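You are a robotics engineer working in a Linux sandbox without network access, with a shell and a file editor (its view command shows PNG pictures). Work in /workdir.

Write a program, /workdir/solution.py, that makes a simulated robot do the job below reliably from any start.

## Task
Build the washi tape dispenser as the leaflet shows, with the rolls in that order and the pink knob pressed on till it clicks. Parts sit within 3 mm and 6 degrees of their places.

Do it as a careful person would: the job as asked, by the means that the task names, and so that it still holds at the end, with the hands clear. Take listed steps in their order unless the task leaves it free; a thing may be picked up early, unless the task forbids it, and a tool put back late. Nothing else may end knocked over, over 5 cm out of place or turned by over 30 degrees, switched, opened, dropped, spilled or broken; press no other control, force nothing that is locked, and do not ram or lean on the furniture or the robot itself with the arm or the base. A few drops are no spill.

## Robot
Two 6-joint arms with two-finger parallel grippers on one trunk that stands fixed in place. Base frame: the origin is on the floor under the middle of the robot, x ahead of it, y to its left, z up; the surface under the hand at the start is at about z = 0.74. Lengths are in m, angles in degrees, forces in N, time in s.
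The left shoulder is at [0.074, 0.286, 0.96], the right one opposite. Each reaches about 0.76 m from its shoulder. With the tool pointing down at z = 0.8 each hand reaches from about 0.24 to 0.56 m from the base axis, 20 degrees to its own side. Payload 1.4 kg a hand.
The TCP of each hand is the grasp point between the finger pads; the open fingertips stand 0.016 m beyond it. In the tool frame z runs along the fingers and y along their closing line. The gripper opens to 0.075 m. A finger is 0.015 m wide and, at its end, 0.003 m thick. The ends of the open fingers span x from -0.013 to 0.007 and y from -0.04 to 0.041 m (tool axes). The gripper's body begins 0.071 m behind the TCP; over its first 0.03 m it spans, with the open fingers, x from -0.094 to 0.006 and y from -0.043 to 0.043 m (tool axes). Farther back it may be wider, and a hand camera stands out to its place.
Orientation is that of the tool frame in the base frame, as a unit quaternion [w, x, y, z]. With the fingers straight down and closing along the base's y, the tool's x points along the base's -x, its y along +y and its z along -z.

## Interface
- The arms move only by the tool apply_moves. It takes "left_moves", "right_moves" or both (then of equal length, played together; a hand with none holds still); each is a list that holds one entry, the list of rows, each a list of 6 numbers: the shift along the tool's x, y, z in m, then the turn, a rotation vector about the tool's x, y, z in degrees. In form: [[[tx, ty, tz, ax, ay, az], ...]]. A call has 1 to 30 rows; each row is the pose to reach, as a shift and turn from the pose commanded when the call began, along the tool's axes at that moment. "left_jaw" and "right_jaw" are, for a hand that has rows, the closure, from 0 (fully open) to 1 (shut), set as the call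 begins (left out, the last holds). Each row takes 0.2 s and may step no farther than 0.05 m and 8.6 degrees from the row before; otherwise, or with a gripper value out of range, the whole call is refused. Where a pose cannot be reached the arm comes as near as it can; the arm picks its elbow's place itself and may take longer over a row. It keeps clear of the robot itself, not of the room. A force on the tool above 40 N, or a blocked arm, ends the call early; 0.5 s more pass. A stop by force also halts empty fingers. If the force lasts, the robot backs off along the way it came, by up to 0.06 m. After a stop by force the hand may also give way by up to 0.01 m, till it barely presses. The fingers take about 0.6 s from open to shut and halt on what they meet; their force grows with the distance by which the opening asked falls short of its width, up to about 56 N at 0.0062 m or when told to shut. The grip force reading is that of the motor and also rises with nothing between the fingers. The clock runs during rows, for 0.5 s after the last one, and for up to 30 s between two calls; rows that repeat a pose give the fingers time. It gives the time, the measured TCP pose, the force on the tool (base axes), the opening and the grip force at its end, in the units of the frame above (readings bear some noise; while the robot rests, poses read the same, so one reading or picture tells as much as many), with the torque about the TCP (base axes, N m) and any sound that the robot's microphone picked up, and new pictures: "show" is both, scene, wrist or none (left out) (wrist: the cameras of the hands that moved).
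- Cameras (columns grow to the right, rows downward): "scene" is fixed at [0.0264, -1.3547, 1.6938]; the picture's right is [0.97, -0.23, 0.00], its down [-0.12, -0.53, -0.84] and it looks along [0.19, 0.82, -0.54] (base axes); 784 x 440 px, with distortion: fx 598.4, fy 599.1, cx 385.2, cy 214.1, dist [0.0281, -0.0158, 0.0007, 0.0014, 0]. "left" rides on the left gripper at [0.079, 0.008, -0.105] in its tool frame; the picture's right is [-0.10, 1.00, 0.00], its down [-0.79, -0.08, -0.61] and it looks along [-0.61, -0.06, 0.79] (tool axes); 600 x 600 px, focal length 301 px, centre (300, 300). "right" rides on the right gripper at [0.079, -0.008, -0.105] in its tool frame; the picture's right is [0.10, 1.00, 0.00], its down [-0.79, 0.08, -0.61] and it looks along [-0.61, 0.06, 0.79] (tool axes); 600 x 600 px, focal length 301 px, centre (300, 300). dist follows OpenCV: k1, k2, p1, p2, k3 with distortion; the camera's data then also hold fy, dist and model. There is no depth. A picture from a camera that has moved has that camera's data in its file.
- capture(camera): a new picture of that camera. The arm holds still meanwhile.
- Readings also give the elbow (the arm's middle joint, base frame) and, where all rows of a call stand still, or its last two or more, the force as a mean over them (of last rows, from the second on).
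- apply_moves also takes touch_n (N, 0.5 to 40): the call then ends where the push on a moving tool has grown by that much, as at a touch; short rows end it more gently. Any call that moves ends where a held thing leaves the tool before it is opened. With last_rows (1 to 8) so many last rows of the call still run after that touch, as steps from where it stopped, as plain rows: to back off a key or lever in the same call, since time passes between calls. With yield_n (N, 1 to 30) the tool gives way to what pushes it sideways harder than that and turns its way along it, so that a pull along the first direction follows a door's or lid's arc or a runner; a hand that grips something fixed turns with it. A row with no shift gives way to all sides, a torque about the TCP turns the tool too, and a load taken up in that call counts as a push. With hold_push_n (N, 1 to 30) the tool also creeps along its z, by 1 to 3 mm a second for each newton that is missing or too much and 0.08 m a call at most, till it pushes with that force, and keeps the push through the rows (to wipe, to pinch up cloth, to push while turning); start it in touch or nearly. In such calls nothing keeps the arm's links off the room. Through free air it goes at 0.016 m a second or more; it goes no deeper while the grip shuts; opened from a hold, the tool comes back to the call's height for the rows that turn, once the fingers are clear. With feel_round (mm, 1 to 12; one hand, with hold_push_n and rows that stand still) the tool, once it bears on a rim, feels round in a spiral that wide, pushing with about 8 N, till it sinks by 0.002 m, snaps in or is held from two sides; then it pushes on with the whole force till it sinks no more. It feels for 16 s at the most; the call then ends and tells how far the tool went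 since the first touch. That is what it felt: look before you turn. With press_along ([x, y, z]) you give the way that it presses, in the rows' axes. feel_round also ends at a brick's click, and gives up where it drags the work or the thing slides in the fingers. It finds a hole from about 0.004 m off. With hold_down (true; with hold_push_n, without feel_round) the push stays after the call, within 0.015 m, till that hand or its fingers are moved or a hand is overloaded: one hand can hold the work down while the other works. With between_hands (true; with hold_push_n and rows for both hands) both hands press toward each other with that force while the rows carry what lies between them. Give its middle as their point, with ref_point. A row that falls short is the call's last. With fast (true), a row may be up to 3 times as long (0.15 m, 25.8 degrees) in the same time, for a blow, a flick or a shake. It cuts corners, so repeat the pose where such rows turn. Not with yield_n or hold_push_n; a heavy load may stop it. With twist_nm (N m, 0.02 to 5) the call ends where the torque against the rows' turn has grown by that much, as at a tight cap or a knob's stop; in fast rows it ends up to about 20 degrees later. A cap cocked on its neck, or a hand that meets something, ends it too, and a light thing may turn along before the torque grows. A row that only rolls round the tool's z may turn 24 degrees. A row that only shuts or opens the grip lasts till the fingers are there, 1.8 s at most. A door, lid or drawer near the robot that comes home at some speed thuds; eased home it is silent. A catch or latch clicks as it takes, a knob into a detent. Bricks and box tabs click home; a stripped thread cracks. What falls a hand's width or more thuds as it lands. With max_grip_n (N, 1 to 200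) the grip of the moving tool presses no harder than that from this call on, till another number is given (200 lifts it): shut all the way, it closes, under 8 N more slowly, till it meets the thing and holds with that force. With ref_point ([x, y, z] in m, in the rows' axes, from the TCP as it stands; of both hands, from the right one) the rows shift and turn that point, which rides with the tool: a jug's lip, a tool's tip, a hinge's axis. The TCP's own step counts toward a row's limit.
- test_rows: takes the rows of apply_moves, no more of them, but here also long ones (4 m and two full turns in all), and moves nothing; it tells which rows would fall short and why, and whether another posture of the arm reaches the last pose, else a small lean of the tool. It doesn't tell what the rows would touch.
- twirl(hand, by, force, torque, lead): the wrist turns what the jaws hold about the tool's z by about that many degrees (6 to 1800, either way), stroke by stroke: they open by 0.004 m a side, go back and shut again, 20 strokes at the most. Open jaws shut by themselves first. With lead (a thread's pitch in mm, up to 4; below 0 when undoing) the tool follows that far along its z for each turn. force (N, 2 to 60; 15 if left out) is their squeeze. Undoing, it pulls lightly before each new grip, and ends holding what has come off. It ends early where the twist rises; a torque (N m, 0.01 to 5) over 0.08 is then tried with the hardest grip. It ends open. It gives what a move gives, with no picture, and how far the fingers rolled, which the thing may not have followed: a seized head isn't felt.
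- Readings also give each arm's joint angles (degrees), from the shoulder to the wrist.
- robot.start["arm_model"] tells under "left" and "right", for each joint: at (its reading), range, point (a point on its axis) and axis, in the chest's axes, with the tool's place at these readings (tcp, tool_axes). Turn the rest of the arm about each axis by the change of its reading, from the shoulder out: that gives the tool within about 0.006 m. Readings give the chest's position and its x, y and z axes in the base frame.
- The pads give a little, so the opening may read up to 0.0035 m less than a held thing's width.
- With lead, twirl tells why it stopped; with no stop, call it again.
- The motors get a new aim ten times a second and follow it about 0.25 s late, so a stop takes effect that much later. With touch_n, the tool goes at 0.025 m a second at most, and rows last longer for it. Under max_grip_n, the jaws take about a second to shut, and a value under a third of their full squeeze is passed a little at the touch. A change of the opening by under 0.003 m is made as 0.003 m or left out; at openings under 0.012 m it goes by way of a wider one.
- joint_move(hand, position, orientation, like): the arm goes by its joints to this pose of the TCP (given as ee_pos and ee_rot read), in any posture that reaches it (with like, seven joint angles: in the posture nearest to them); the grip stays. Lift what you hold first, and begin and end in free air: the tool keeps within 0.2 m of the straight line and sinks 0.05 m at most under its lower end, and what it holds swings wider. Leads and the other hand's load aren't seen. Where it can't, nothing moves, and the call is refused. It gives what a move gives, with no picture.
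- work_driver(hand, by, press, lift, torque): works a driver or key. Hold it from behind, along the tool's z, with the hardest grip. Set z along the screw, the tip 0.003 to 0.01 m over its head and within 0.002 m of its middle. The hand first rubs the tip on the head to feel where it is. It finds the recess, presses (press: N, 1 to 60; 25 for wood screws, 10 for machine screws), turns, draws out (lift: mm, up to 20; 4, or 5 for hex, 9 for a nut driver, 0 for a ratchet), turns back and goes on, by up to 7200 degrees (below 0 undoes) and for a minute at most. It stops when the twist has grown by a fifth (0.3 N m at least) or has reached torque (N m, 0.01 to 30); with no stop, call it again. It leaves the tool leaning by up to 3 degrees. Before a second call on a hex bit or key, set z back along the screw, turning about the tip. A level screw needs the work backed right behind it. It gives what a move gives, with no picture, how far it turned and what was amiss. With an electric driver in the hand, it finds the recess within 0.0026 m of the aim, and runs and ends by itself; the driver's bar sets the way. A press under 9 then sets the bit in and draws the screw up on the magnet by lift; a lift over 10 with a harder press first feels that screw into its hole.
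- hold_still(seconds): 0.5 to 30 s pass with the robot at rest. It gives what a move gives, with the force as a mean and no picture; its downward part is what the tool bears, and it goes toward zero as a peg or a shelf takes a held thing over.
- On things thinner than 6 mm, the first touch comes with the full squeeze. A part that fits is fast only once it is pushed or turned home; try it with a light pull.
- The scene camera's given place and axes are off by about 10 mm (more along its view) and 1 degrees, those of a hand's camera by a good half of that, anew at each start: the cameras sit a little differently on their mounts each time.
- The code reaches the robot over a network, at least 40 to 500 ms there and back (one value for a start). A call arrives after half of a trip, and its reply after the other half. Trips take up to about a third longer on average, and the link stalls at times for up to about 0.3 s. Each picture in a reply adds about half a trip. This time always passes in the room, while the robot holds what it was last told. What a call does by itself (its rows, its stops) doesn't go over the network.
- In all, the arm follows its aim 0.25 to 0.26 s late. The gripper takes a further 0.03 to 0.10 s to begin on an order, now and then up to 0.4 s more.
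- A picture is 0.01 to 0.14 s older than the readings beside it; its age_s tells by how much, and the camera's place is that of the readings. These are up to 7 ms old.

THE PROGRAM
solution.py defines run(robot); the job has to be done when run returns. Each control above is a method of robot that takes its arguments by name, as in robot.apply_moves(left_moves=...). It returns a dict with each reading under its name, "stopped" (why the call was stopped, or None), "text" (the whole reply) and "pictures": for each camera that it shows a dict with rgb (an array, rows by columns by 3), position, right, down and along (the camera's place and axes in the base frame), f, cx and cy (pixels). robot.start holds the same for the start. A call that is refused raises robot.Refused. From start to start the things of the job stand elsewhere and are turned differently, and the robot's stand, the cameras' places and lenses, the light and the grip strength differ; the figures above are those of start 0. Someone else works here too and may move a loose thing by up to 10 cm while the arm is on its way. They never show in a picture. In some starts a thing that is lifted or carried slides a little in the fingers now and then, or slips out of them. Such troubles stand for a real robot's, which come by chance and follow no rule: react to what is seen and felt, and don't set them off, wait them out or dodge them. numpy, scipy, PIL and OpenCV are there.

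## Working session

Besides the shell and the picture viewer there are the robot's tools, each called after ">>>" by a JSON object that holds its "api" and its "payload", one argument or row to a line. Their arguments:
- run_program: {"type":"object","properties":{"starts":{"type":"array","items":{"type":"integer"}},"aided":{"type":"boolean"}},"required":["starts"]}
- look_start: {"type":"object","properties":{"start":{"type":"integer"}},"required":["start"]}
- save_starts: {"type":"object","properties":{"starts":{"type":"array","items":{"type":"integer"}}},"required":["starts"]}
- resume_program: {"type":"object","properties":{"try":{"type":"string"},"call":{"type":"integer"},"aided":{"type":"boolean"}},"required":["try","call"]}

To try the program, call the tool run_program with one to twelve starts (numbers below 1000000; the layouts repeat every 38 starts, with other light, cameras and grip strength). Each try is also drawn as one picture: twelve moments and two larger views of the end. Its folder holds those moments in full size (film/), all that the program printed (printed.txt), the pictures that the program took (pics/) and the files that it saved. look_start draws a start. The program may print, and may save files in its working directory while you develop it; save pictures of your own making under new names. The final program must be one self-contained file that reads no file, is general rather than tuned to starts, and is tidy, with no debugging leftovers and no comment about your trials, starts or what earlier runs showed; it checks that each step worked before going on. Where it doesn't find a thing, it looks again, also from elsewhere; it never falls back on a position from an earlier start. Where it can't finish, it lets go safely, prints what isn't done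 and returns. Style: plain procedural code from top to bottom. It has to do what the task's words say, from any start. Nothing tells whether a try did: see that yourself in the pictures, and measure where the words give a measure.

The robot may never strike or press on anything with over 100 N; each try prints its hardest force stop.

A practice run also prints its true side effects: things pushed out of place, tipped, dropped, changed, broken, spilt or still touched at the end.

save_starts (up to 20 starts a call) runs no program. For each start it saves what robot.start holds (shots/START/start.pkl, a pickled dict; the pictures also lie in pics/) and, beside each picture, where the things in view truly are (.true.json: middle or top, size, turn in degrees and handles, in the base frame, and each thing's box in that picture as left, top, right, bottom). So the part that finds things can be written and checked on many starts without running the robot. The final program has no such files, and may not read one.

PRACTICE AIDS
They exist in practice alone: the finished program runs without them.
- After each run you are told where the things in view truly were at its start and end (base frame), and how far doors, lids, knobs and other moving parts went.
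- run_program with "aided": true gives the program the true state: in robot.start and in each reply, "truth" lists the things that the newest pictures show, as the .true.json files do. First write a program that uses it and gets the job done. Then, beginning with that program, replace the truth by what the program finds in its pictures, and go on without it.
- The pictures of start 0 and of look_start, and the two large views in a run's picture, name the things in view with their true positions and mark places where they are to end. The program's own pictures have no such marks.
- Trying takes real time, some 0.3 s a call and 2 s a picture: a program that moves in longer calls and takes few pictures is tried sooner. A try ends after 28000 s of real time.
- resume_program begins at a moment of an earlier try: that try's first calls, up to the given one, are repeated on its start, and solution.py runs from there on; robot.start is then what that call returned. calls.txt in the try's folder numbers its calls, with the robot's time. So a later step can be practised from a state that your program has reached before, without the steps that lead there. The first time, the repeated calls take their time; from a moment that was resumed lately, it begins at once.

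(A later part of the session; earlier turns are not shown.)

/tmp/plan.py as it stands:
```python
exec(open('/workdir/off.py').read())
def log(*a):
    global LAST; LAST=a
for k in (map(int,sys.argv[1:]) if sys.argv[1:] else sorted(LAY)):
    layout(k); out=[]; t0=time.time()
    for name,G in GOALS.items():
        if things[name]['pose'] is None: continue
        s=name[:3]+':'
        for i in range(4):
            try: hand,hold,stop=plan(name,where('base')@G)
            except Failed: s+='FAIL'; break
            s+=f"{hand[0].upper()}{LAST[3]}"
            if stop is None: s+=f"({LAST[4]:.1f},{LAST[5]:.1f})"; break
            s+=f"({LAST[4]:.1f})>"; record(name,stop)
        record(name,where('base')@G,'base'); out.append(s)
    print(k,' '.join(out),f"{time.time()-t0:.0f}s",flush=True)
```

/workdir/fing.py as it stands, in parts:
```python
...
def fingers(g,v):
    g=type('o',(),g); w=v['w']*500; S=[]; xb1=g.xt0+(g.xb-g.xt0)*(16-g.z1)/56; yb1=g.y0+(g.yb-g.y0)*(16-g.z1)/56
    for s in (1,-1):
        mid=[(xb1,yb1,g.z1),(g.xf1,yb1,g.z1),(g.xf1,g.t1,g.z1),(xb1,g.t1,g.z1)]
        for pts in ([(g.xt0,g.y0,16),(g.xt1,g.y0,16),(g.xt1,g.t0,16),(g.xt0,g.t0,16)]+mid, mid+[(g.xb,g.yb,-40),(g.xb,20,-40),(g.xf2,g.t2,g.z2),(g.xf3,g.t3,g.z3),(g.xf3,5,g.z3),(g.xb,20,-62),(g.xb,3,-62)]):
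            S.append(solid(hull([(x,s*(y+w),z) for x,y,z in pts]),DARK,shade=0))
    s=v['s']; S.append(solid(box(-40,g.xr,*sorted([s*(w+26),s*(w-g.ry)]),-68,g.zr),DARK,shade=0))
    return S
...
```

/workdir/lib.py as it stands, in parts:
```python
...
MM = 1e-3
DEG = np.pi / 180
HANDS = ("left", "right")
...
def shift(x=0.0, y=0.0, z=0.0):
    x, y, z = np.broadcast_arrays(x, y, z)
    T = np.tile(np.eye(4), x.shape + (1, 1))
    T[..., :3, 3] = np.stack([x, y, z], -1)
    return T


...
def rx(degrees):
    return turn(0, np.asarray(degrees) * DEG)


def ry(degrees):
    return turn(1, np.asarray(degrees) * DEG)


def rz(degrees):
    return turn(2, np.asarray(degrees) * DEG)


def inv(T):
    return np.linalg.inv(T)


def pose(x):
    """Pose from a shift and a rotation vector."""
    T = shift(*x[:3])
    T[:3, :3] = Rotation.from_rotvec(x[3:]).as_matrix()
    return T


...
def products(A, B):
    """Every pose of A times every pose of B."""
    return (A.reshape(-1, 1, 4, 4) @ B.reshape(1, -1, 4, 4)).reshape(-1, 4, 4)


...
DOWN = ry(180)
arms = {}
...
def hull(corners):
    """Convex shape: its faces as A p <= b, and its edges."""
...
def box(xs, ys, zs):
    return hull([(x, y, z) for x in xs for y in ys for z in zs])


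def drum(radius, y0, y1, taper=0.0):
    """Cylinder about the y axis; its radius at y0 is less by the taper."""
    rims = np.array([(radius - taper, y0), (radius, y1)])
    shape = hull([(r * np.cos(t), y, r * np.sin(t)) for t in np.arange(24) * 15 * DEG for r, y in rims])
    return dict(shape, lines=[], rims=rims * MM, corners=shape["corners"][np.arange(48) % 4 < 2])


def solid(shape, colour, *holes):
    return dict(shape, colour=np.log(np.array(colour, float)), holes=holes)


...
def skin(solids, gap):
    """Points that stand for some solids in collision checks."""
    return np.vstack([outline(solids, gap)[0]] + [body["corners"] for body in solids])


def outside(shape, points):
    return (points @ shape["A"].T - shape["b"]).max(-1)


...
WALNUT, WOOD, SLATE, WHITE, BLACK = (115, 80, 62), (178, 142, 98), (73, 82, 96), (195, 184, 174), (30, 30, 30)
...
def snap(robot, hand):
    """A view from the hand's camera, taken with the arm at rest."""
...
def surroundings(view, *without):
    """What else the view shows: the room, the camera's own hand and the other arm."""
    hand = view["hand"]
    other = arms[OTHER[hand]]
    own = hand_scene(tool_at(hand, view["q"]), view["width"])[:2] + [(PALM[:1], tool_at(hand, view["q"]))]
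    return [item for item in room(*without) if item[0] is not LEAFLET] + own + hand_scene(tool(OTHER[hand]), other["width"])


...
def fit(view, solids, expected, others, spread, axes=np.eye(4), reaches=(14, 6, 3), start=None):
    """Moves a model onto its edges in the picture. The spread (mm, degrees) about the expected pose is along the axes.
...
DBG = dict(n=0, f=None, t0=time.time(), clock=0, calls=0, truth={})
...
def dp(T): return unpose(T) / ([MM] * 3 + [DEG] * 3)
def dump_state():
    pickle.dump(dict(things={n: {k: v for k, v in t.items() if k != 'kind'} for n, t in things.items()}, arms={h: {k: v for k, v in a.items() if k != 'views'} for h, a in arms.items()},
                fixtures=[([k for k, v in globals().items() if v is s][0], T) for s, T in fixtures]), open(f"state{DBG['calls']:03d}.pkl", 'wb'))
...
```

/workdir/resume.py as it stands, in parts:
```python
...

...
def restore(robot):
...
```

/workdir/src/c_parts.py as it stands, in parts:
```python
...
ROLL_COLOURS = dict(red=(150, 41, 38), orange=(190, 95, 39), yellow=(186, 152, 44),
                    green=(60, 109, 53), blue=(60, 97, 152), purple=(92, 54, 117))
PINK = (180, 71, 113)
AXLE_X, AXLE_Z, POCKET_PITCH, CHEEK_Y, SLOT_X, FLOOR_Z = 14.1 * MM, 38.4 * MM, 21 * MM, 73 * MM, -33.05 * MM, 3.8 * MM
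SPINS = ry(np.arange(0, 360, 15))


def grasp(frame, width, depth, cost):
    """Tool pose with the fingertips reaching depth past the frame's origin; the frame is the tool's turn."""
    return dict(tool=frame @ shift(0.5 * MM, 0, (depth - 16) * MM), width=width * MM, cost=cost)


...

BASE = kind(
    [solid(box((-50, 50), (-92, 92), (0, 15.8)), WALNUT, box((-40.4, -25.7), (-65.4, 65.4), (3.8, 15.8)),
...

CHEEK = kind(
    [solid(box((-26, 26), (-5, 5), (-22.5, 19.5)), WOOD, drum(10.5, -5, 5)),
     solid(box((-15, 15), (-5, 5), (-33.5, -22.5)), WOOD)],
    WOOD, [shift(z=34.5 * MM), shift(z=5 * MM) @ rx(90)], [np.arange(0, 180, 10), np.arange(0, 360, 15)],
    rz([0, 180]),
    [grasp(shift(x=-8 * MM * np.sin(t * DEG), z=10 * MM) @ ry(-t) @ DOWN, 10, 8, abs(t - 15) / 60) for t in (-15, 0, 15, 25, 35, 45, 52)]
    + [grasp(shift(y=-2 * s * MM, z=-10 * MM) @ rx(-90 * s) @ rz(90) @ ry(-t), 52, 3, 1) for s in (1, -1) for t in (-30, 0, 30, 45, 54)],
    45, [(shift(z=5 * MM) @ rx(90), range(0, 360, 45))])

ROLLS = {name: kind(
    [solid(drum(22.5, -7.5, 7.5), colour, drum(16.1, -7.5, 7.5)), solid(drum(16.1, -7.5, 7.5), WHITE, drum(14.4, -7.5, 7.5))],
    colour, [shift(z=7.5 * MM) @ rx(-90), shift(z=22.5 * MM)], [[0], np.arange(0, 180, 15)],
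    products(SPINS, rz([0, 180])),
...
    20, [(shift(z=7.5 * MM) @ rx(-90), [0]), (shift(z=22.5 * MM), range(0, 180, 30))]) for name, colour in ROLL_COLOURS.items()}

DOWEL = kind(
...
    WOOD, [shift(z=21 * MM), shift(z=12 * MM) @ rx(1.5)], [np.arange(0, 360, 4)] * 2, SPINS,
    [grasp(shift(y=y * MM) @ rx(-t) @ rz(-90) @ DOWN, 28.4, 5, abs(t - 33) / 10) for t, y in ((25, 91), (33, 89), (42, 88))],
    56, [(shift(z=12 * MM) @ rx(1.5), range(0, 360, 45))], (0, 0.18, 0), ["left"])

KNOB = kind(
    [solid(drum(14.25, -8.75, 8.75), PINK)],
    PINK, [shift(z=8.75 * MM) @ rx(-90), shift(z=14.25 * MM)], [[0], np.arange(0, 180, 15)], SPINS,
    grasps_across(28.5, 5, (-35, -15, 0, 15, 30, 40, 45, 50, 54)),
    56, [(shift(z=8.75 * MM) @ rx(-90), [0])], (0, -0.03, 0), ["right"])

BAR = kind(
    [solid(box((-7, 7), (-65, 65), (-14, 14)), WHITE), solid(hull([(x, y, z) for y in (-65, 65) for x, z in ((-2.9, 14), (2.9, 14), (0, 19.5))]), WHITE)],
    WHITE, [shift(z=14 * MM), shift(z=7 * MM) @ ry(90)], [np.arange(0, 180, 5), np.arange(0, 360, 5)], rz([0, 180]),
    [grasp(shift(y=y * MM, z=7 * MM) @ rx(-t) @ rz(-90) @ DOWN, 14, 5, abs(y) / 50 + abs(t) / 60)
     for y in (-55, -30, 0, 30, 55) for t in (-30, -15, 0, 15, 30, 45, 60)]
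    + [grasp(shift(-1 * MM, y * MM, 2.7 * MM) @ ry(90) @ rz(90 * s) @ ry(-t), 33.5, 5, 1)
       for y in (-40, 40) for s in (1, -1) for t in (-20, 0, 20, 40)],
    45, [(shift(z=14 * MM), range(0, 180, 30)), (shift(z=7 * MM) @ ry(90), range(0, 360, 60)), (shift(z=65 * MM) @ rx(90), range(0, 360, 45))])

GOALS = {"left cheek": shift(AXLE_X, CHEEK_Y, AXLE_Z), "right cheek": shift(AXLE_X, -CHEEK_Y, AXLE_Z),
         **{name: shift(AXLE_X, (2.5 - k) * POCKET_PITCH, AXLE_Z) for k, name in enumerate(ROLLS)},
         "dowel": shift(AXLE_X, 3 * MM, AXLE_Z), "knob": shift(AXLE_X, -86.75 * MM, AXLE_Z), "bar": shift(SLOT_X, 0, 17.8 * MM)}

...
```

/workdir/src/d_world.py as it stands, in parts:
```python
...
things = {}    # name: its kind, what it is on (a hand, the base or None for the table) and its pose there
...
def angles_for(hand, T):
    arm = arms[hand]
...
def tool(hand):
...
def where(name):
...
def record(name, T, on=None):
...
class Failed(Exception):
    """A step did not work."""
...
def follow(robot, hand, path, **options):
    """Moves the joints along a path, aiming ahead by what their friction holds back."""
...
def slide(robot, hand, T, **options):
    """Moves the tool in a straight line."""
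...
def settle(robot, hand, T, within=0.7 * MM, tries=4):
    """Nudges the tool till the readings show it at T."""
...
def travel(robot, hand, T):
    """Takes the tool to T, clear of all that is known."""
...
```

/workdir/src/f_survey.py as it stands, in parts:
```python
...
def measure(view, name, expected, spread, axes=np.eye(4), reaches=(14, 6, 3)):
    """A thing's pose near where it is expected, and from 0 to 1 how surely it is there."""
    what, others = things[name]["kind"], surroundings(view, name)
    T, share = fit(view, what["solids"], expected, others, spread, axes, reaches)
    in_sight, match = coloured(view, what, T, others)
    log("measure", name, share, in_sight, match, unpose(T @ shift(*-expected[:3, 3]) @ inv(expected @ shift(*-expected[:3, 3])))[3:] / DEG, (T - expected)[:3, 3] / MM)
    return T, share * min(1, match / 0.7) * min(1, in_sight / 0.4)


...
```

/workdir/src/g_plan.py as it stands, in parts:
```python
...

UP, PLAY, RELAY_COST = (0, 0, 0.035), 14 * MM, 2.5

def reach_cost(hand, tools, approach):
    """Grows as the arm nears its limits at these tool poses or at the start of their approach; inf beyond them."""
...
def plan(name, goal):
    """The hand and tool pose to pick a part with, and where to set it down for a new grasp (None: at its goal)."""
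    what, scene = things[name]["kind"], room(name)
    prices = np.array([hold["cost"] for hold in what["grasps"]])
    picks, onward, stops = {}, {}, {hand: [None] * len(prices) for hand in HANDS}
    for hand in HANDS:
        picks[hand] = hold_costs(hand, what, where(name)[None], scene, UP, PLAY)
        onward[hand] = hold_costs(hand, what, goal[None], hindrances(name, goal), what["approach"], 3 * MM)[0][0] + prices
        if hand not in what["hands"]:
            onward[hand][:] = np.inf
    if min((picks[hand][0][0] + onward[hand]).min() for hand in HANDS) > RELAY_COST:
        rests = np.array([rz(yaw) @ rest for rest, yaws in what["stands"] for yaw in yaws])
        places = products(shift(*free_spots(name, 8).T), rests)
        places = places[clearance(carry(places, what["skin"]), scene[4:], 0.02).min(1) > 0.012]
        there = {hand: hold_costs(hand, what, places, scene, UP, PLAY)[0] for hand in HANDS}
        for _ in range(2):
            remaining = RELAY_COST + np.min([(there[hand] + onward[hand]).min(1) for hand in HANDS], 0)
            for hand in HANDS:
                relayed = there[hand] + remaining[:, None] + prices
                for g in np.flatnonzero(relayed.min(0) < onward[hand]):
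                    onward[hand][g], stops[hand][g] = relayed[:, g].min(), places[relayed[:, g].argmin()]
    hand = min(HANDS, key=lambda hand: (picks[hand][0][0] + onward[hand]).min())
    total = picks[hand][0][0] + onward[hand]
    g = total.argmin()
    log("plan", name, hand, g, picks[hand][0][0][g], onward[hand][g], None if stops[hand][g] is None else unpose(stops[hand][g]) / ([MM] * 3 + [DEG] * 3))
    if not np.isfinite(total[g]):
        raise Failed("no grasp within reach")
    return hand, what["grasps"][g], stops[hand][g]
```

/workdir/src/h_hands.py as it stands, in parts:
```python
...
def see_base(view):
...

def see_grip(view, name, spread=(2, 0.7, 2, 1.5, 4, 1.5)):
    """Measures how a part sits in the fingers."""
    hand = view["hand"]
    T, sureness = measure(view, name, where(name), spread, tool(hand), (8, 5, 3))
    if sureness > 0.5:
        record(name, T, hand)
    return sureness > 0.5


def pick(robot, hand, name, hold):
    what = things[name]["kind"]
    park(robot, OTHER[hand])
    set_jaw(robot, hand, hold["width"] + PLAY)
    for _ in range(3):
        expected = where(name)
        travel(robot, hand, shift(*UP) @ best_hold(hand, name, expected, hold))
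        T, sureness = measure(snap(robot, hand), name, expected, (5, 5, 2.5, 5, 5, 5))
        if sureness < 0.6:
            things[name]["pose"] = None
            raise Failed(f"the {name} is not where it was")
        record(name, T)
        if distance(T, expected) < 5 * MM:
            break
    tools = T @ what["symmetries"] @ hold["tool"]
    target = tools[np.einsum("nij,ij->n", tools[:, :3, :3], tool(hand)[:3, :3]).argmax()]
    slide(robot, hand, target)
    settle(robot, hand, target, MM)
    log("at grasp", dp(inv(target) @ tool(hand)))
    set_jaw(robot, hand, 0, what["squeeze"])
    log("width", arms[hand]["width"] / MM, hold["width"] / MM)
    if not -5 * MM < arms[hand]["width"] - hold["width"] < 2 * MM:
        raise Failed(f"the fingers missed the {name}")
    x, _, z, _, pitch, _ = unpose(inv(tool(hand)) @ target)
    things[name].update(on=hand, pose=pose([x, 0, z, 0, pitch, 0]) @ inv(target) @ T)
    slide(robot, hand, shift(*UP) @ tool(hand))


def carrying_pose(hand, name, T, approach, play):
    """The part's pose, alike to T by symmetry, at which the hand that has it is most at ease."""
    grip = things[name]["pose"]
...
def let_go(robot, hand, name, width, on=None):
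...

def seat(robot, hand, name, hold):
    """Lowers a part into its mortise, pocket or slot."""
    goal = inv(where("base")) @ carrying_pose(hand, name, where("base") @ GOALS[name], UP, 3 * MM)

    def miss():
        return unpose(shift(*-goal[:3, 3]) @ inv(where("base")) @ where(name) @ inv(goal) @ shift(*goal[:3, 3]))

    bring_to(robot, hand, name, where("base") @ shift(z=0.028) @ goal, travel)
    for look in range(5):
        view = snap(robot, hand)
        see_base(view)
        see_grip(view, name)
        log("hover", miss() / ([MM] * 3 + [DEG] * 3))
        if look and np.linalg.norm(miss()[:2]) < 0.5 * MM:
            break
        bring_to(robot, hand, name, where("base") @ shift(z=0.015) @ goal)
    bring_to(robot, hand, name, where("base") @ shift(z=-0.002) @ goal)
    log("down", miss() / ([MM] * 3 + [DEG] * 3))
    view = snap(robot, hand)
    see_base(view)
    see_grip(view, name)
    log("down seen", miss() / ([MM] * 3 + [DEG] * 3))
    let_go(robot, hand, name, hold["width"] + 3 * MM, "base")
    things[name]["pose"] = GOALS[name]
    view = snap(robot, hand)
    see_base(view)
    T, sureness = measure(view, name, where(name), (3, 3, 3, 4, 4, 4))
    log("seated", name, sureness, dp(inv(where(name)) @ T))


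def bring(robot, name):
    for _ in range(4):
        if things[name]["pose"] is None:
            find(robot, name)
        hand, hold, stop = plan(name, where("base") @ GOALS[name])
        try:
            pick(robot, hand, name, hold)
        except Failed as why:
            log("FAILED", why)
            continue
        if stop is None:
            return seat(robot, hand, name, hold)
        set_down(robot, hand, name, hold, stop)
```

View /workdir/v/m.jpg

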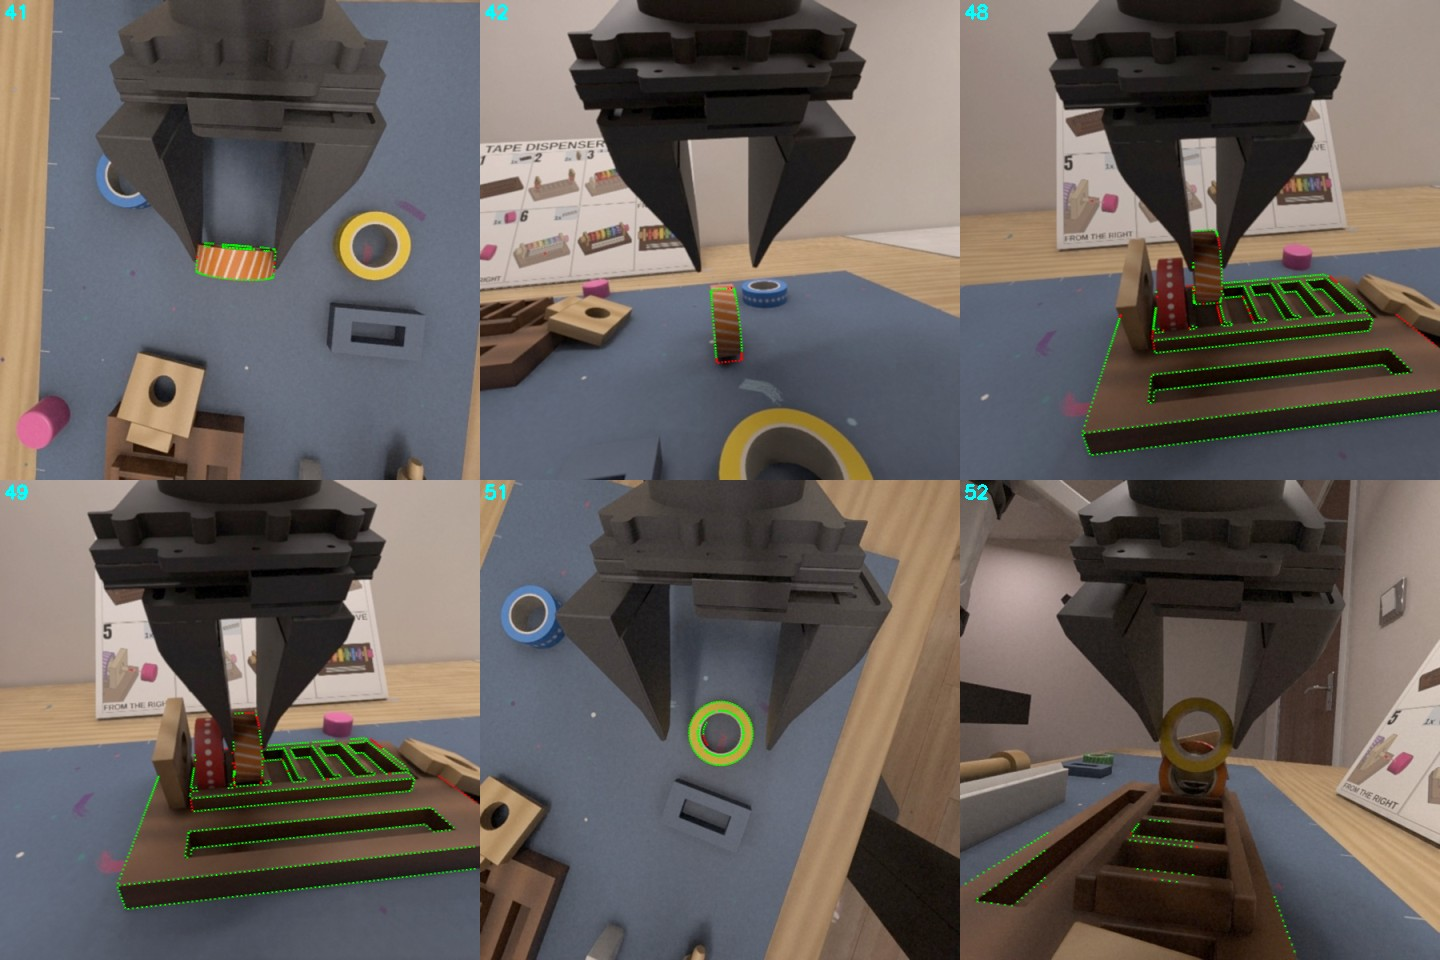

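```bash
cd /workdir && python3 - <<'E'
p='src/c_parts.py'; s=open(p).read()
a=s.index('def grasp('); b=s.index('BASE = kind(')
s=s[:a]+'''def grasp(frame, width, depth, cost, final=True):
    """Tool pose with the fingertips reaching depth past the frame's origin. Only a final grasp suits the part's goal."""
    return dict(tool=frame @ shift(0.5 * MM, 0, (depth - 16) * MM), width=width * MM, cost=cost, final=final)


def grasps_across(diameter, tip_y, tilts, final=()):
    """Grasps of a drum across its diameter from its -y end; the lowest fingertip corner stays short of tip_y."""
    found = []
    for tilt in tilts:
        corner = 3 * np.cos(tilt * DEG) + 6 * abs(np.sin(tilt * DEG))
        frame = shift(y=(tip_y - corner) * MM) @ rx(-90) @ ry(-tilt)
        found.append(grasp(frame, diameter, 3, abs(tilt - 10) / 60, tilt in final))
    return found


def kind(solids, colour, rests, yaws, **more):
    """All that is known of a kind of part.

    rests, yaws: how it may lie about. stands: how it may be set down for a new grasp. approach: where it comes to
    its goal from. tenon: the axis along its foot, half the foot's length, the foot's z, its depth and its tilt at entry.
    """
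    points = skin(solids, 8 * MM)
    inner = np.random.default_rng(0).uniform(points.min(0), points.max(0), (3000, 3))
    within = [np.all([outside(body, inner) < -1.2 * MM] + [outside(hole, inner) > 2 * MM for hole in body["holes"]], 0)
              for body in solids]
    return dict(solids=solids, colour=colour, rests=rests, yaws=yaws, skin=points, inner=inner[np.any(within, 0)][:240],
                hollow=colour in ROLL_COLOURS.values(), approach=UP, hands=HANDS) | more


'''+s[b:]
a=s.index('CHEEK = kind('); b=s.index('GOALS =')
s=s[:a]+'''CHEEK = kind(
    [solid(box((-26, 26), (-5, 5), (-22.5, 19.5)), WOOD, drum(10.5, -5, 5)),
     solid(box((-15, 15), (-5, 5), (-33.5, -22.5)), WOOD)],
    WOOD, [shift(z=34 * MM), shift(z=5 * MM) @ rx(90)], [np.arange(0, 180, 10), np.arange(0, 360, 15)],
    symmetries=rz([0, 180]), squeeze=45, tenon=(0, 15 * MM, -33.5 * MM, 11 * MM, 9),
    grasps=[grasp(shift(x=-12 * MM * np.sin(t * DEG), z=10 * MM) @ ry(-t) @ DOWN, 10, 8, abs(t - 20) / 60) for t in (-15, 0, 12, 22, 32, 40)]
    + [grasp(shift(y=-2 * s * MM, z=-4 * MM) @ rx(-90 * s) @ rz(90) @ ry(-t), 52, 3 - abs(t) / 12, 1, False)
       for s in (1, -1) for t in (-35, 0, 30, 45, 54)],
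    stands=[(shift(z=5 * MM) @ rx(90), range(0, 360, 45)), (shift(z=33.5 * MM), range(0, 180, 30))])

ROLLS = {name: kind(
    [solid(drum(22.5, -7.5, 7.5), colour, drum(16.1, -7.5, 7.5)), solid(drum(16.1, -7.5, 7.5), WHITE, drum(14.4, -7.5, 7.5))],
    colour, [shift(z=7.5 * MM) @ rx(-90), shift(z=22.5 * MM)], [[0], np.arange(0, 180, 15)],
    symmetries=products(SPINS, rz([0, 180])), squeeze=20, tenon=(0, 0, -22.5 * MM, 11.5 * MM, 0),
    grasps=grasps_across(45, 4.5, (-35, -15, 0, 15, 30, 40, 45, 50, 54)) + [grasp(shift(z=22.5 * MM) @ DOWN, 15, 9, 0)],
    stands=[(shift(z=7.5 * MM) @ rx(-90), [0]), (shift(z=22.5 * MM), range(0, 180, 30))])
    for name, colour in ROLL_COLOURS.items()}

DOWEL = kind(
    [solid(drum(*size), WOOD) for size in ((14.3, 75, 92.5), (9.8, -77, 75), (9.8, -81.3, -77, 2), (4.2, -90.5, -81.3), (4.2, -92.5, -90.5, 0.9))],
    WOOD, [shift(z=21 * MM), shift(z=12 * MM) @ rx(1.5)], [np.arange(0, 360, 4)] * 2,
    symmetries=SPINS, squeeze=56, approach=(0, 0.18, 0), hands=["left"],
    grasps=[grasp(shift(y=y * MM) @ rx(-t) @ rz(-90) @ DOWN, 28.6, 5, abs(t - 33) / 10) for t, y in ((25, 91), (33, 89), (42, 88))],
    stands=[(shift(z=12 * MM) @ rx(1.5), range(0, 360, 45))])

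KNOB = kind(
    [solid(drum(14.25, -8.75, 8.75), PINK)],
    PINK, [shift(z=8.75 * MM) @ rx(-90), shift(z=14.25 * MM)], [[0], np.arange(0, 180, 15)],
    symmetries=SPINS, squeeze=56, approach=(0, -0.03, 0), hands=["right"],
    grasps=grasps_across(28.5, 5, (-35, -15, 0, 15, 30, 40, 45, 50, 54), (40, 45, 50, 54)),
    stands=[(shift(z=8.75 * MM) @ rx(-90), [0])])

BAR = kind(
    [solid(box((-7, 7), (-65, 65), (-14, 14)), WHITE), solid(hull([(x, y, z) for y in (-65, 65) for x, z in ((-2.9, 14), (2.9, 14), (0, 19.5))]), WHITE)],
    WHITE, [shift(z=14 * MM), shift(z=7 * MM) @ ry(90)], [np.arange(0, 180, 5), np.arange(0, 360, 5)],
    symmetries=rz([0, 180]), squeeze=45, tenon=(1, 65 * MM, -14 * MM, 12 * MM, 4),
    grasps=[grasp(shift(y=y * MM, z=9 * MM) @ rx(-t) @ rz(-90) @ DOWN, 14, 5, abs(y) / 50 + abs(t) / 60)
            for y in (-55, -30, 0, 30, 55) for t in (-30, -15, 0, 15, 30, 45)]
    + [grasp(shift(-1 * MM, y * MM, 2.7 * MM) @ ry(90) @ rz(90 * s) @ ry(-t), 33.5, 5, 1, False)
       for y in (-40, 40) for s in (1, -1) for t in (-20, 0, 20, 40)],
    stands=[(shift(z=14 * MM), range(0, 180, 30)), (shift(z=7 * MM) @ ry(90), range(0, 360, 60)), (shift(z=65 * MM) @ rx(90), range(0, 360, 45))])

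'''+s[b:]
s=s.replace('SPINS = ry(np.arange(0, 360, 15))','SPINS = ry(np.arange(0, 360, 15))\nUP = (0, 0, 0.035)')
s=s.replace('"dowel": shift(AXLE_X, 3 * MM, AXLE_Z), "knob": shift(AXLE_X, -86.75 * MM, AXLE_Z)','"dowel": shift(AXLE_X, 3 * MM, AXLE_Z), "knob": shift(AXLE_X, -87.1 * MM, AXLE_Z)')
open(p,'w').write(s)

p='src/g_plan.py'; s=open(p).read()
s=s.replace('UP, PLAY, RELAY_COST = (0, 0, 0.035), 14 * MM, 2.5','PLAY, RELAY_COST = 14 * MM, 2.5')
s=s.replace('''        if hand not in what["hands"]:
            onward[hand][:] = np.inf
''','''        onward[hand][[hand not in what["hands"] or not hold["final"] for hold in what["grasps"]]] = np.inf
''')
open(p,'w').write(s)

p='src/f_survey.py'; s=open(p).read()
s=s.replace('''return T, share * min(1, match / 0.7) * min(1, in_sight / 0.4)''','''return T, share * min(1, match / (0.45 if what["hollow"] else 0.7)) * min(1, in_sight / 0.3)''')
open(p,'w').write(s)

p='src/h_hands.py'; s=open(p).read()
a=s.index('def see_grip'); b=s.index('def pick')
s=s[:a]+'''def see_grip(view, name, spread=(1.5, 0.7, 1.5, 1.5, 3, 1.5)):
    """Measures how a part sits in the fingers. A large slip is believed only if it suits the picture much better."""
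    hand, solids, others = view["hand"], things[name]["kind"]["solids"], surroundings(view, name)
    T, share = fit(view, solids, where(name), others, spread, tool(hand), (4, 3))
    log("grip", name, share, dp(inv(tool(hand)) @ T @ inv(things[name]["pose"])))
    if share < 0.85:
        slipped, wide_share = fit(view, solids, where(name), others, (5, 1, 6, 3, 12, 3), tool(hand), (16, 10, 5, 3))
        log("grip wide", name, wide_share, dp(inv(tool(hand)) @ slipped @ inv(things[name]["pose"])))
        if wide_share > share + 0.15:
            T, share = slipped, wide_share
    if share > 0.6:
        record(name, T, hand)


'''+s[b:]
s=s.replace('settle(robot, hand, target, MM)','settle(robot, hand, target, 1.6 * MM, 2)')
s=s.replace('''    slide(robot, hand, shift(*UP) @ tool(hand))


def carrying''','''    slide(robot, hand, shift(*UP) @ tool(hand))
    see_grip(snap(robot, hand), name)


def carrying''')
a=s.index('def seat'); b=s.index('def bring(')
s=s[:a]+'''def entry(name, end, aside):
    """A part's way into its place, in the base's frame: one end of its foot goes in first and finds the end wall."""
    axis, half, foot, depth, tilt = things[name]["kind"]["tenon"]
    along, across = np.eye(3)[axis] * end, np.eye(3)[1 - axis]
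    edge = shift(*(half * along + [0, 0, foot]))
    dip = 2 * half * np.sin(tilt * DEG)
    stages = np.array([(1, -2.5, depth + 5 * MM), (1, -2.5, depth - dip - MM), (1, 1.5, depth - dip - 2 * MM),
                       (0.5, 1, depth / 2 - dip / 2 - 3 * MM), (0, 0, -4 * MM)])
    steps = [stages[0]] + [step for a, b, n in zip(stages, stages[1:], (5, 4, 3, 3)) for step in np.linspace(a, b, n + 1)[1:]]
    return np.array([shift(*(along * inward * MM * bool(tilt) + across * aside + [0, 0, height])) @ GOALS[name] @ edge
                     @ pose(np.r_[0, 0, 0, np.cross([0, 0, 1], along) * lean * tilt * DEG]) @ inv(edge) for lean, inward, height in steps])


def offset(name):
    """How far a part is from its goal, along the base's axes."""
    return (inv(where("base")) @ where(name) - GOALS[name])[:3, 3]


def seat(robot, hand, name, hold):
    """Lowers a part into its mortise, pocket or slot."""
    goal = where("base") @ GOALS[name]
    spin = inv(goal) @ carrying_pose(hand, name, goal, UP, 3 * MM)

    def tools(poses):
        return where("base") @ poses @ spin @ inv(things[name]["pose"])

    end = min((1, -1), key=lambda end: reach_cost(hand, tools(entry(name, end, 0)[0]), UP))
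    travel(robot, hand, shift(z=0.012) @ tools(entry(name, end, 0)[0]))
    for aside in np.array([0, 0, 0.5, -0.5, 0, 1, -1, 0.5, -0.5, 1.5, -1.5, 0]) * MM:
        see_base(snap(robot, hand))
        way = tools(entry(name, end, aside))
        follow(robot, hand, angles_for(hand, np.concatenate([way[:1], way])))
        view = snap(robot, hand)
        see_base(view)
        log("down", name, aside / MM, offset(name) / MM, arms[hand]["force"])
        if offset(name)[2] < 2.5 * MM:
            break
        slide(robot, hand, shift(z=0.004) @ way[0])
    else:
        raise Failed(f"the {name} does not go in")
    if DBG.get("again", 0) > 0:
        DBG["again"] -= 1
        slide(robot, hand, shift(z=0.025) @ tool(hand))
        return seat(robot, hand, name, hold)
    let_go(robot, hand, name, hold["width"] + (3 * MM if name in ROLLS else 10 * MM), "base")
    things[name]["pose"] = GOALS[name]
    view = snap(robot, hand)
    see_base(view)
    T, sureness = measure(view, name, where(name), (1, 1, 2, 3, 3, 3), reaches=(5, 3))
    log("seated", name, sureness, dp(inv(where(name)) @ T))


'''+s[b:]
open(p,'w').write(s)
E
cat > exp/seat.py <<'E'
def run(robot):
    robot=restore(robot)
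    for name in ["left cheek","right cheek","bar"]:
        DBG['again']=5
        try: bring(robot,name)
        except Failed as e: log("GAVE UP",name,e); return
        dump_state()
E
python3 resume.py 012_start0 state057 exp/seat.py; python3 /tmp/plan.py 0 1
```

```text
calls None
0 lef:L2(0.2,0.2) rig:R2(0.1,0.3) red:R7(0.7)>L9(0.2,1.3) ora:L7(0.8)>L9(0.0,0.1) yel:R7(0.7)>R9(0.0,0.1) gre:L0(0.9)>R9(0.0,0.1) blu:R7(0.7)>R9(0.0,0.1) pur:R7(0.8)>R9(0.0,1.3) dow:L1(0.2,1.9) kno:R0(2.0)>R6(0.3,2.5) bar:L14(0.1,0.6) 7s
1 lef:L3(0.0,0.1) rig:R4(0.1,0.4) red:R0(0.5)>L9(0.1,1.4) ora:R7(0.8)>R9(0.0,0.4) yel:R7(0.5)>R9(0.0,0.2) gre:L0(0.8)>R9(0.0,0.1) blu:R7(0.7)>R9(0.0,0.1) pur:L0(0.9)>R9(0.0,2.7) dow:L1(0.1,2.2) kno:R7(0.4,2.7) bar:L14(0.1,0.9) 8s
```

>>> {"api": "resume_program", "payload": {
  "try": "012_start0",
  "call": 57
}}

```text
start 0: the program ran to its end; ended at 396 s after 136 calls; force stops 0; side effects: washi cheek1 is still touched; picture: runs/018_start0/film.png
truly, at the start (base frame, m): dispenser cheek middle [0.29, 0.2, 0.773], turned -90.0 degrees; dispenser cheek middle [0.29, -0.14, 0.773], turned -90.0 degrees; patterned roll middle [0.322, -0.294, 0.753], turned 170.0 degrees; patterned roll middle [0.538, 0.149, 0.753], turned 106.0 degrees; patterned roll middle [0.514, -0.215, 0.753], turned -54.0 degrees; patterned roll middle [0.483, 0.283, 0.753], turned -63.0 degrees; patterned roll middle [0.497, -0.133, 0.753], turned -130.0 degrees; patterned roll middle [0.325, 0.295, 0.753], turned 110.0 degrees; dowel middle [0.263, 0.031, 0.767], turned 0.0 degrees; tear bar middle [0.382, 0.202, 0.762], turned 88.0 degrees; end knob middle [0.208, 0.025, 0.753], turned 154.0 degrees; taping board middle [0.38, 0.03, 0.751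], turned -90.0 degrees; dispenser base middle [0.426, 0.03, 0.76], turned -90.0 degrees; tape dispenser leaflet middle [0.699, -0.06, 0.873], turned -86.0 degrees
truly, at the end (base frame, m): dispenser cheek middle [0.44, 0.103, 0.777], turned -89.0 degrees; dispenser cheek middle [0.437, -0.043, 0.792], turned -90.0 degrees; patterned roll middle [0.322, -0.294, 0.753], turned 170.0 degrees; patterned roll middle [0.538, 0.149, 0.753], turned 106.0 degrees; patterned roll middle [0.514, -0.215, 0.753], turned -54.0 degrees; patterned roll middle [0.483, 0.283, 0.753], turned -63.0 degrees; patterned roll middle [0.497, -0.133, 0.753], turned -130.0 degrees; patterned roll middle [0.325, 0.295, 0.753], turned 110.0 degrees; dowel middle [0.263, 0.031, 0.767], turned 0.0 degrees; tear bar middle [0.382, 0.202, 0.762], turned 89.0 degrees; end knob middle [0.208, 0.025, 0.753], turned 155.0 degrees; dispenser base middle [0.426, 0.03, 0.76], turned -90.0 degrees; taping board middle [0.38, 0.03, 0.751], turned -90.0 degrees; tape dispenser leaflet middle [0.699, -0.06, 0.873], turned -86.0 degrees
```

```bash
cd /workdir && grep -v "VIEW\|measure base" runs/018_start0/log.txt | cut -c1-200
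```

```text
[0 0s 1r] plan left cheek left 1 0.04 0.5 None
[4 129s 5r] still moving [-0.04 -0.01  0.05  0.03  0.04  0.13]
[5 130s 6r] measure left cheek 0.9 1.0 0.99 [-0.4   0.46 -0.05] [-1.58  0.69  1.69]
[7 133s 8r] at grasp [-0.59  0.93  1.13 -0.02  0.12  0.14]
[8 136s 9r] width 9.2 10.0
[10 139s 12r] still moving [-0.01  0.04 -0.05  0.04  0.05  0.11]
[11 140s 14r] grip left cheek 0.91 [-0.77 -0.38 -0.43  0.47  0.06  0.51]
[13 144s 18r] still moving [-0.15 -0.   -0.05  0.07  0.02  0.14]
[16 152s 26r] still moving [ 0.   -0.06  0.11 -0.13  0.   -0.05]
[17 153s 28r] down left cheek 0.0 [-0.15  0.06 -0.97] [-1.  -0.3  0.7]
[22 164s 40r] down left cheek 0.0 [ 0.02  0.03 -0.98] [-0.5  0.2 -0.1]
[25 168s 44r] still moving [-0.04 -0.08  0.12 -0.09  0.08  0.03]
[28 176s 54r] still moving [-0.   -0.05  0.08 -0.09  0.03  0.05]
[29 177s 57r] down left cheek 0.0 [ 0.    0.02 -1.  ] [-1.1 -0.1  0.8]
[32 182s 62r] still moving [ 0.04  0.01 -0.07  0.11 -0.05  0.07]
[35 190s 72r] down left cheek 0.0 [-0.05 -0.07 -1.02] [-1.6  0.5  1. ]
[40 200s 84r] still moving [-0.02 -0.09  0.14 -0.14  0.06  0.04]
[41 202s 87r] down left cheek 0.0 [-0.06  0.11 -1.02] [-1.8  0.5  1.5]
[46 213s 101r] down left cheek 0.0 [-0.07 -0.03 -0.92] [-1.   0.5  0.1]
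[49 218s 107r] still moving [ 0.01 -0.11  0.16 -0.16 -0.01  0.05]
[50 219s 109r] measure left cheek 0.84 1.0 0.99 [-0.13 -0.37  0.51] [-0.18  0.34 -0.52]
[50 219s 109r] seated left cheek 0.84 [-0.18  0.34 -0.53 -0.14 -0.36  0.51]
[50 219s 109r] STATE 50
[50 219s 109r] plan right cheek right 2 0.57 0.27 None
[54 229s 116r] measure right cheek 0.85 1.0 0.98 [-1.2  -0.06 -0.31] [ 0.44 -0.81  1.53]
[57 234s 119r] at grasp [ 0.44 -0.86 -1.21  0.06  0.2   0.02]
[58 236s 121r] width 9.2 10.0
[60 239s 125r] still moving [ 0.03 -0.28 -0.23  0.18 -0.03  0.06]
[61 240s 127r] still moving [ 0.01  0.02  0.01 -0.02 -0.01 -0.1 ]
[62 242s 130r] grip right cheek 0.84 [-0.22  0.09 -0.03 -0.83  0.34  0.16]
[62 242s 130r] grip wide right cheek 0.84 [-0.25  0.12  0.03 -0.91  0.36  0.05]
[64 246s 133r] still moving [-0.09  0.11 -0.26  0.25  0.04 -0.15]
[65 247s 135r] still moving [ 0.29  0.   -0.03  0.07 -0.07 -0.07]
[68 255s 143r] down right cheek 0.0 [1.96 0.65 5.68] [-1.3 -1.5  3. ]
[70 258s 146r] still moving [ 0.07 -0.08  0.16 -0.11 -0.21 -0.09]
[71 260s 148r] still moving [ 0.07 -0.05 -0.09  0.16 -0.    0.01]
[72 261s 149r] still moving [ 0.05 -0.03  0.04 -0.07 -0.14 -0.09]
[73 263s 151r] still moving [-0.32 -0.01  0.07 -0.05  0.19  0.22]
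[75 269s 157r] down right cheek 0.0 [2.25 0.71 5.89] [-1.5 -0.9  3.2]
[77 272s 160r] still moving [ 0.08 -0.16  0.04  0.19 -0.4  -0.18]
[78 274s 163r] still moving [ 0.06  0.01  0.03 -0.18  0.11 -0.13]
[79 276s 165r] still moving [ 0.07 -0.12 -0.16  0.29 -0.17 -0.07]
[80 278s 166r] still moving [-0.2   0.03 -0.05 -0.14  0.1  -0.05]
[82 284s 174r] still moving [ 0.02  0.07 -0.18  0.17 -0.16 -0.12]
[83 286s 177r] down right cheek 0.5 [2.26 0.84 5.77] [-0.7  0.   3.7]
[85 290s 181r] still moving [ 0.07  0.1  -0.21  0.25 -0.08 -0.08]
[86 292s 182r] still moving [ 0.11 -0.16  0.31 -0.28 -0.32 -0.04]
[87 293s 183r] still moving [ 0.01  0.   -0.09  0.16 -0.05  0.06]
[88 295s 185r] still moving [ 0.02  0.04 -0.11  0.31 -0.05 -0.14]
[90 301s 191r] still moving [ 0.02  0.09 -0.17  0.16 -0.11 -0.12]
[91 303s 194r] down right cheek -0.5 [2.31 0.51 5.77] [-0.5 -0.6  3. ]
[93 306s 198r] still moving [ 0.06  0.05 -0.07  0.08 -0.18 -0.12]
[96 314s 207r] still moving [ 0.02 -0.04  0.08 -0.09 -0.05  0.  ]
[97 315s 208r] down right cheek 0.0 [1.97 0.73 5.65] [-1.9 -0.7  2.5]
[99 318s 212r] still moving [ 0.04  0.08 -0.12  0.13 -0.09 -0.1 ]
[102 326s 219r] still moving [ 0.01  0.09 -0.15  0.15 -0.07 -0.14]
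[103 327s 221r] down right cheek 1.0 [2.27 0.99 5.88] [-0.5  0.2  3.2]
[105 330s 225r] still moving [ 0.05 -0.03  0.09 -0.09 -0.11 -0.04]
[108 338s 233r] still moving [ 0.01  0.06 -0.12  0.1  -0.05 -0.01]
[109 339s 235r] down right cheek -1.0 [2.12 0.4  5.72] [-1.6 -0.5  3.6]
[111 342s 238r] still moving [ 0.06  0.02 -0.04  0.06 -0.14 -0.02]
[114 350s 245r] down right cheek 0.5 [1.88 0.89 5.68] [-1.9 -0.6  3.4]
[118 359s 254r] still moving [ 0.04  0.11 -0.21  0.2  -0.12 -0.03]
[119 361s 256r] down right cheek -0.5 [2.17 0.58 5.7 ] [-2.6 -0.4  3.6]
[121 364s 259r] still moving [ 0.05  0.03 -0.05  0.06 -0.15 -0.1 ]
[124 371s 267r] still moving [ 0.01  0.08 -0.17  0.18 -0.02  0.01]
[125 373s 269r] down right cheek 1.5 [ 3.13  2.95 16.68] [-1.9 -2.1  6.8]
[127 376s 272r] still moving [ 0.02  0.06 -0.11  0.13 -0.08 -0.05]
[130 383s 280r] still moving [ 0.01  0.09 -0.16  0.15 -0.06 -0.02]
[131 385s 282r] down right cheek -1.5 [2.1  0.26 5.76] [-1.8 -0.8  2.4]
[135 394s 291r] down right cheek 0.0 [1.92 0.8  5.66] [-0.7 -0.1  2.5]
[136 396s 293r] GAVE UP right cheek the right cheek does not go in
```

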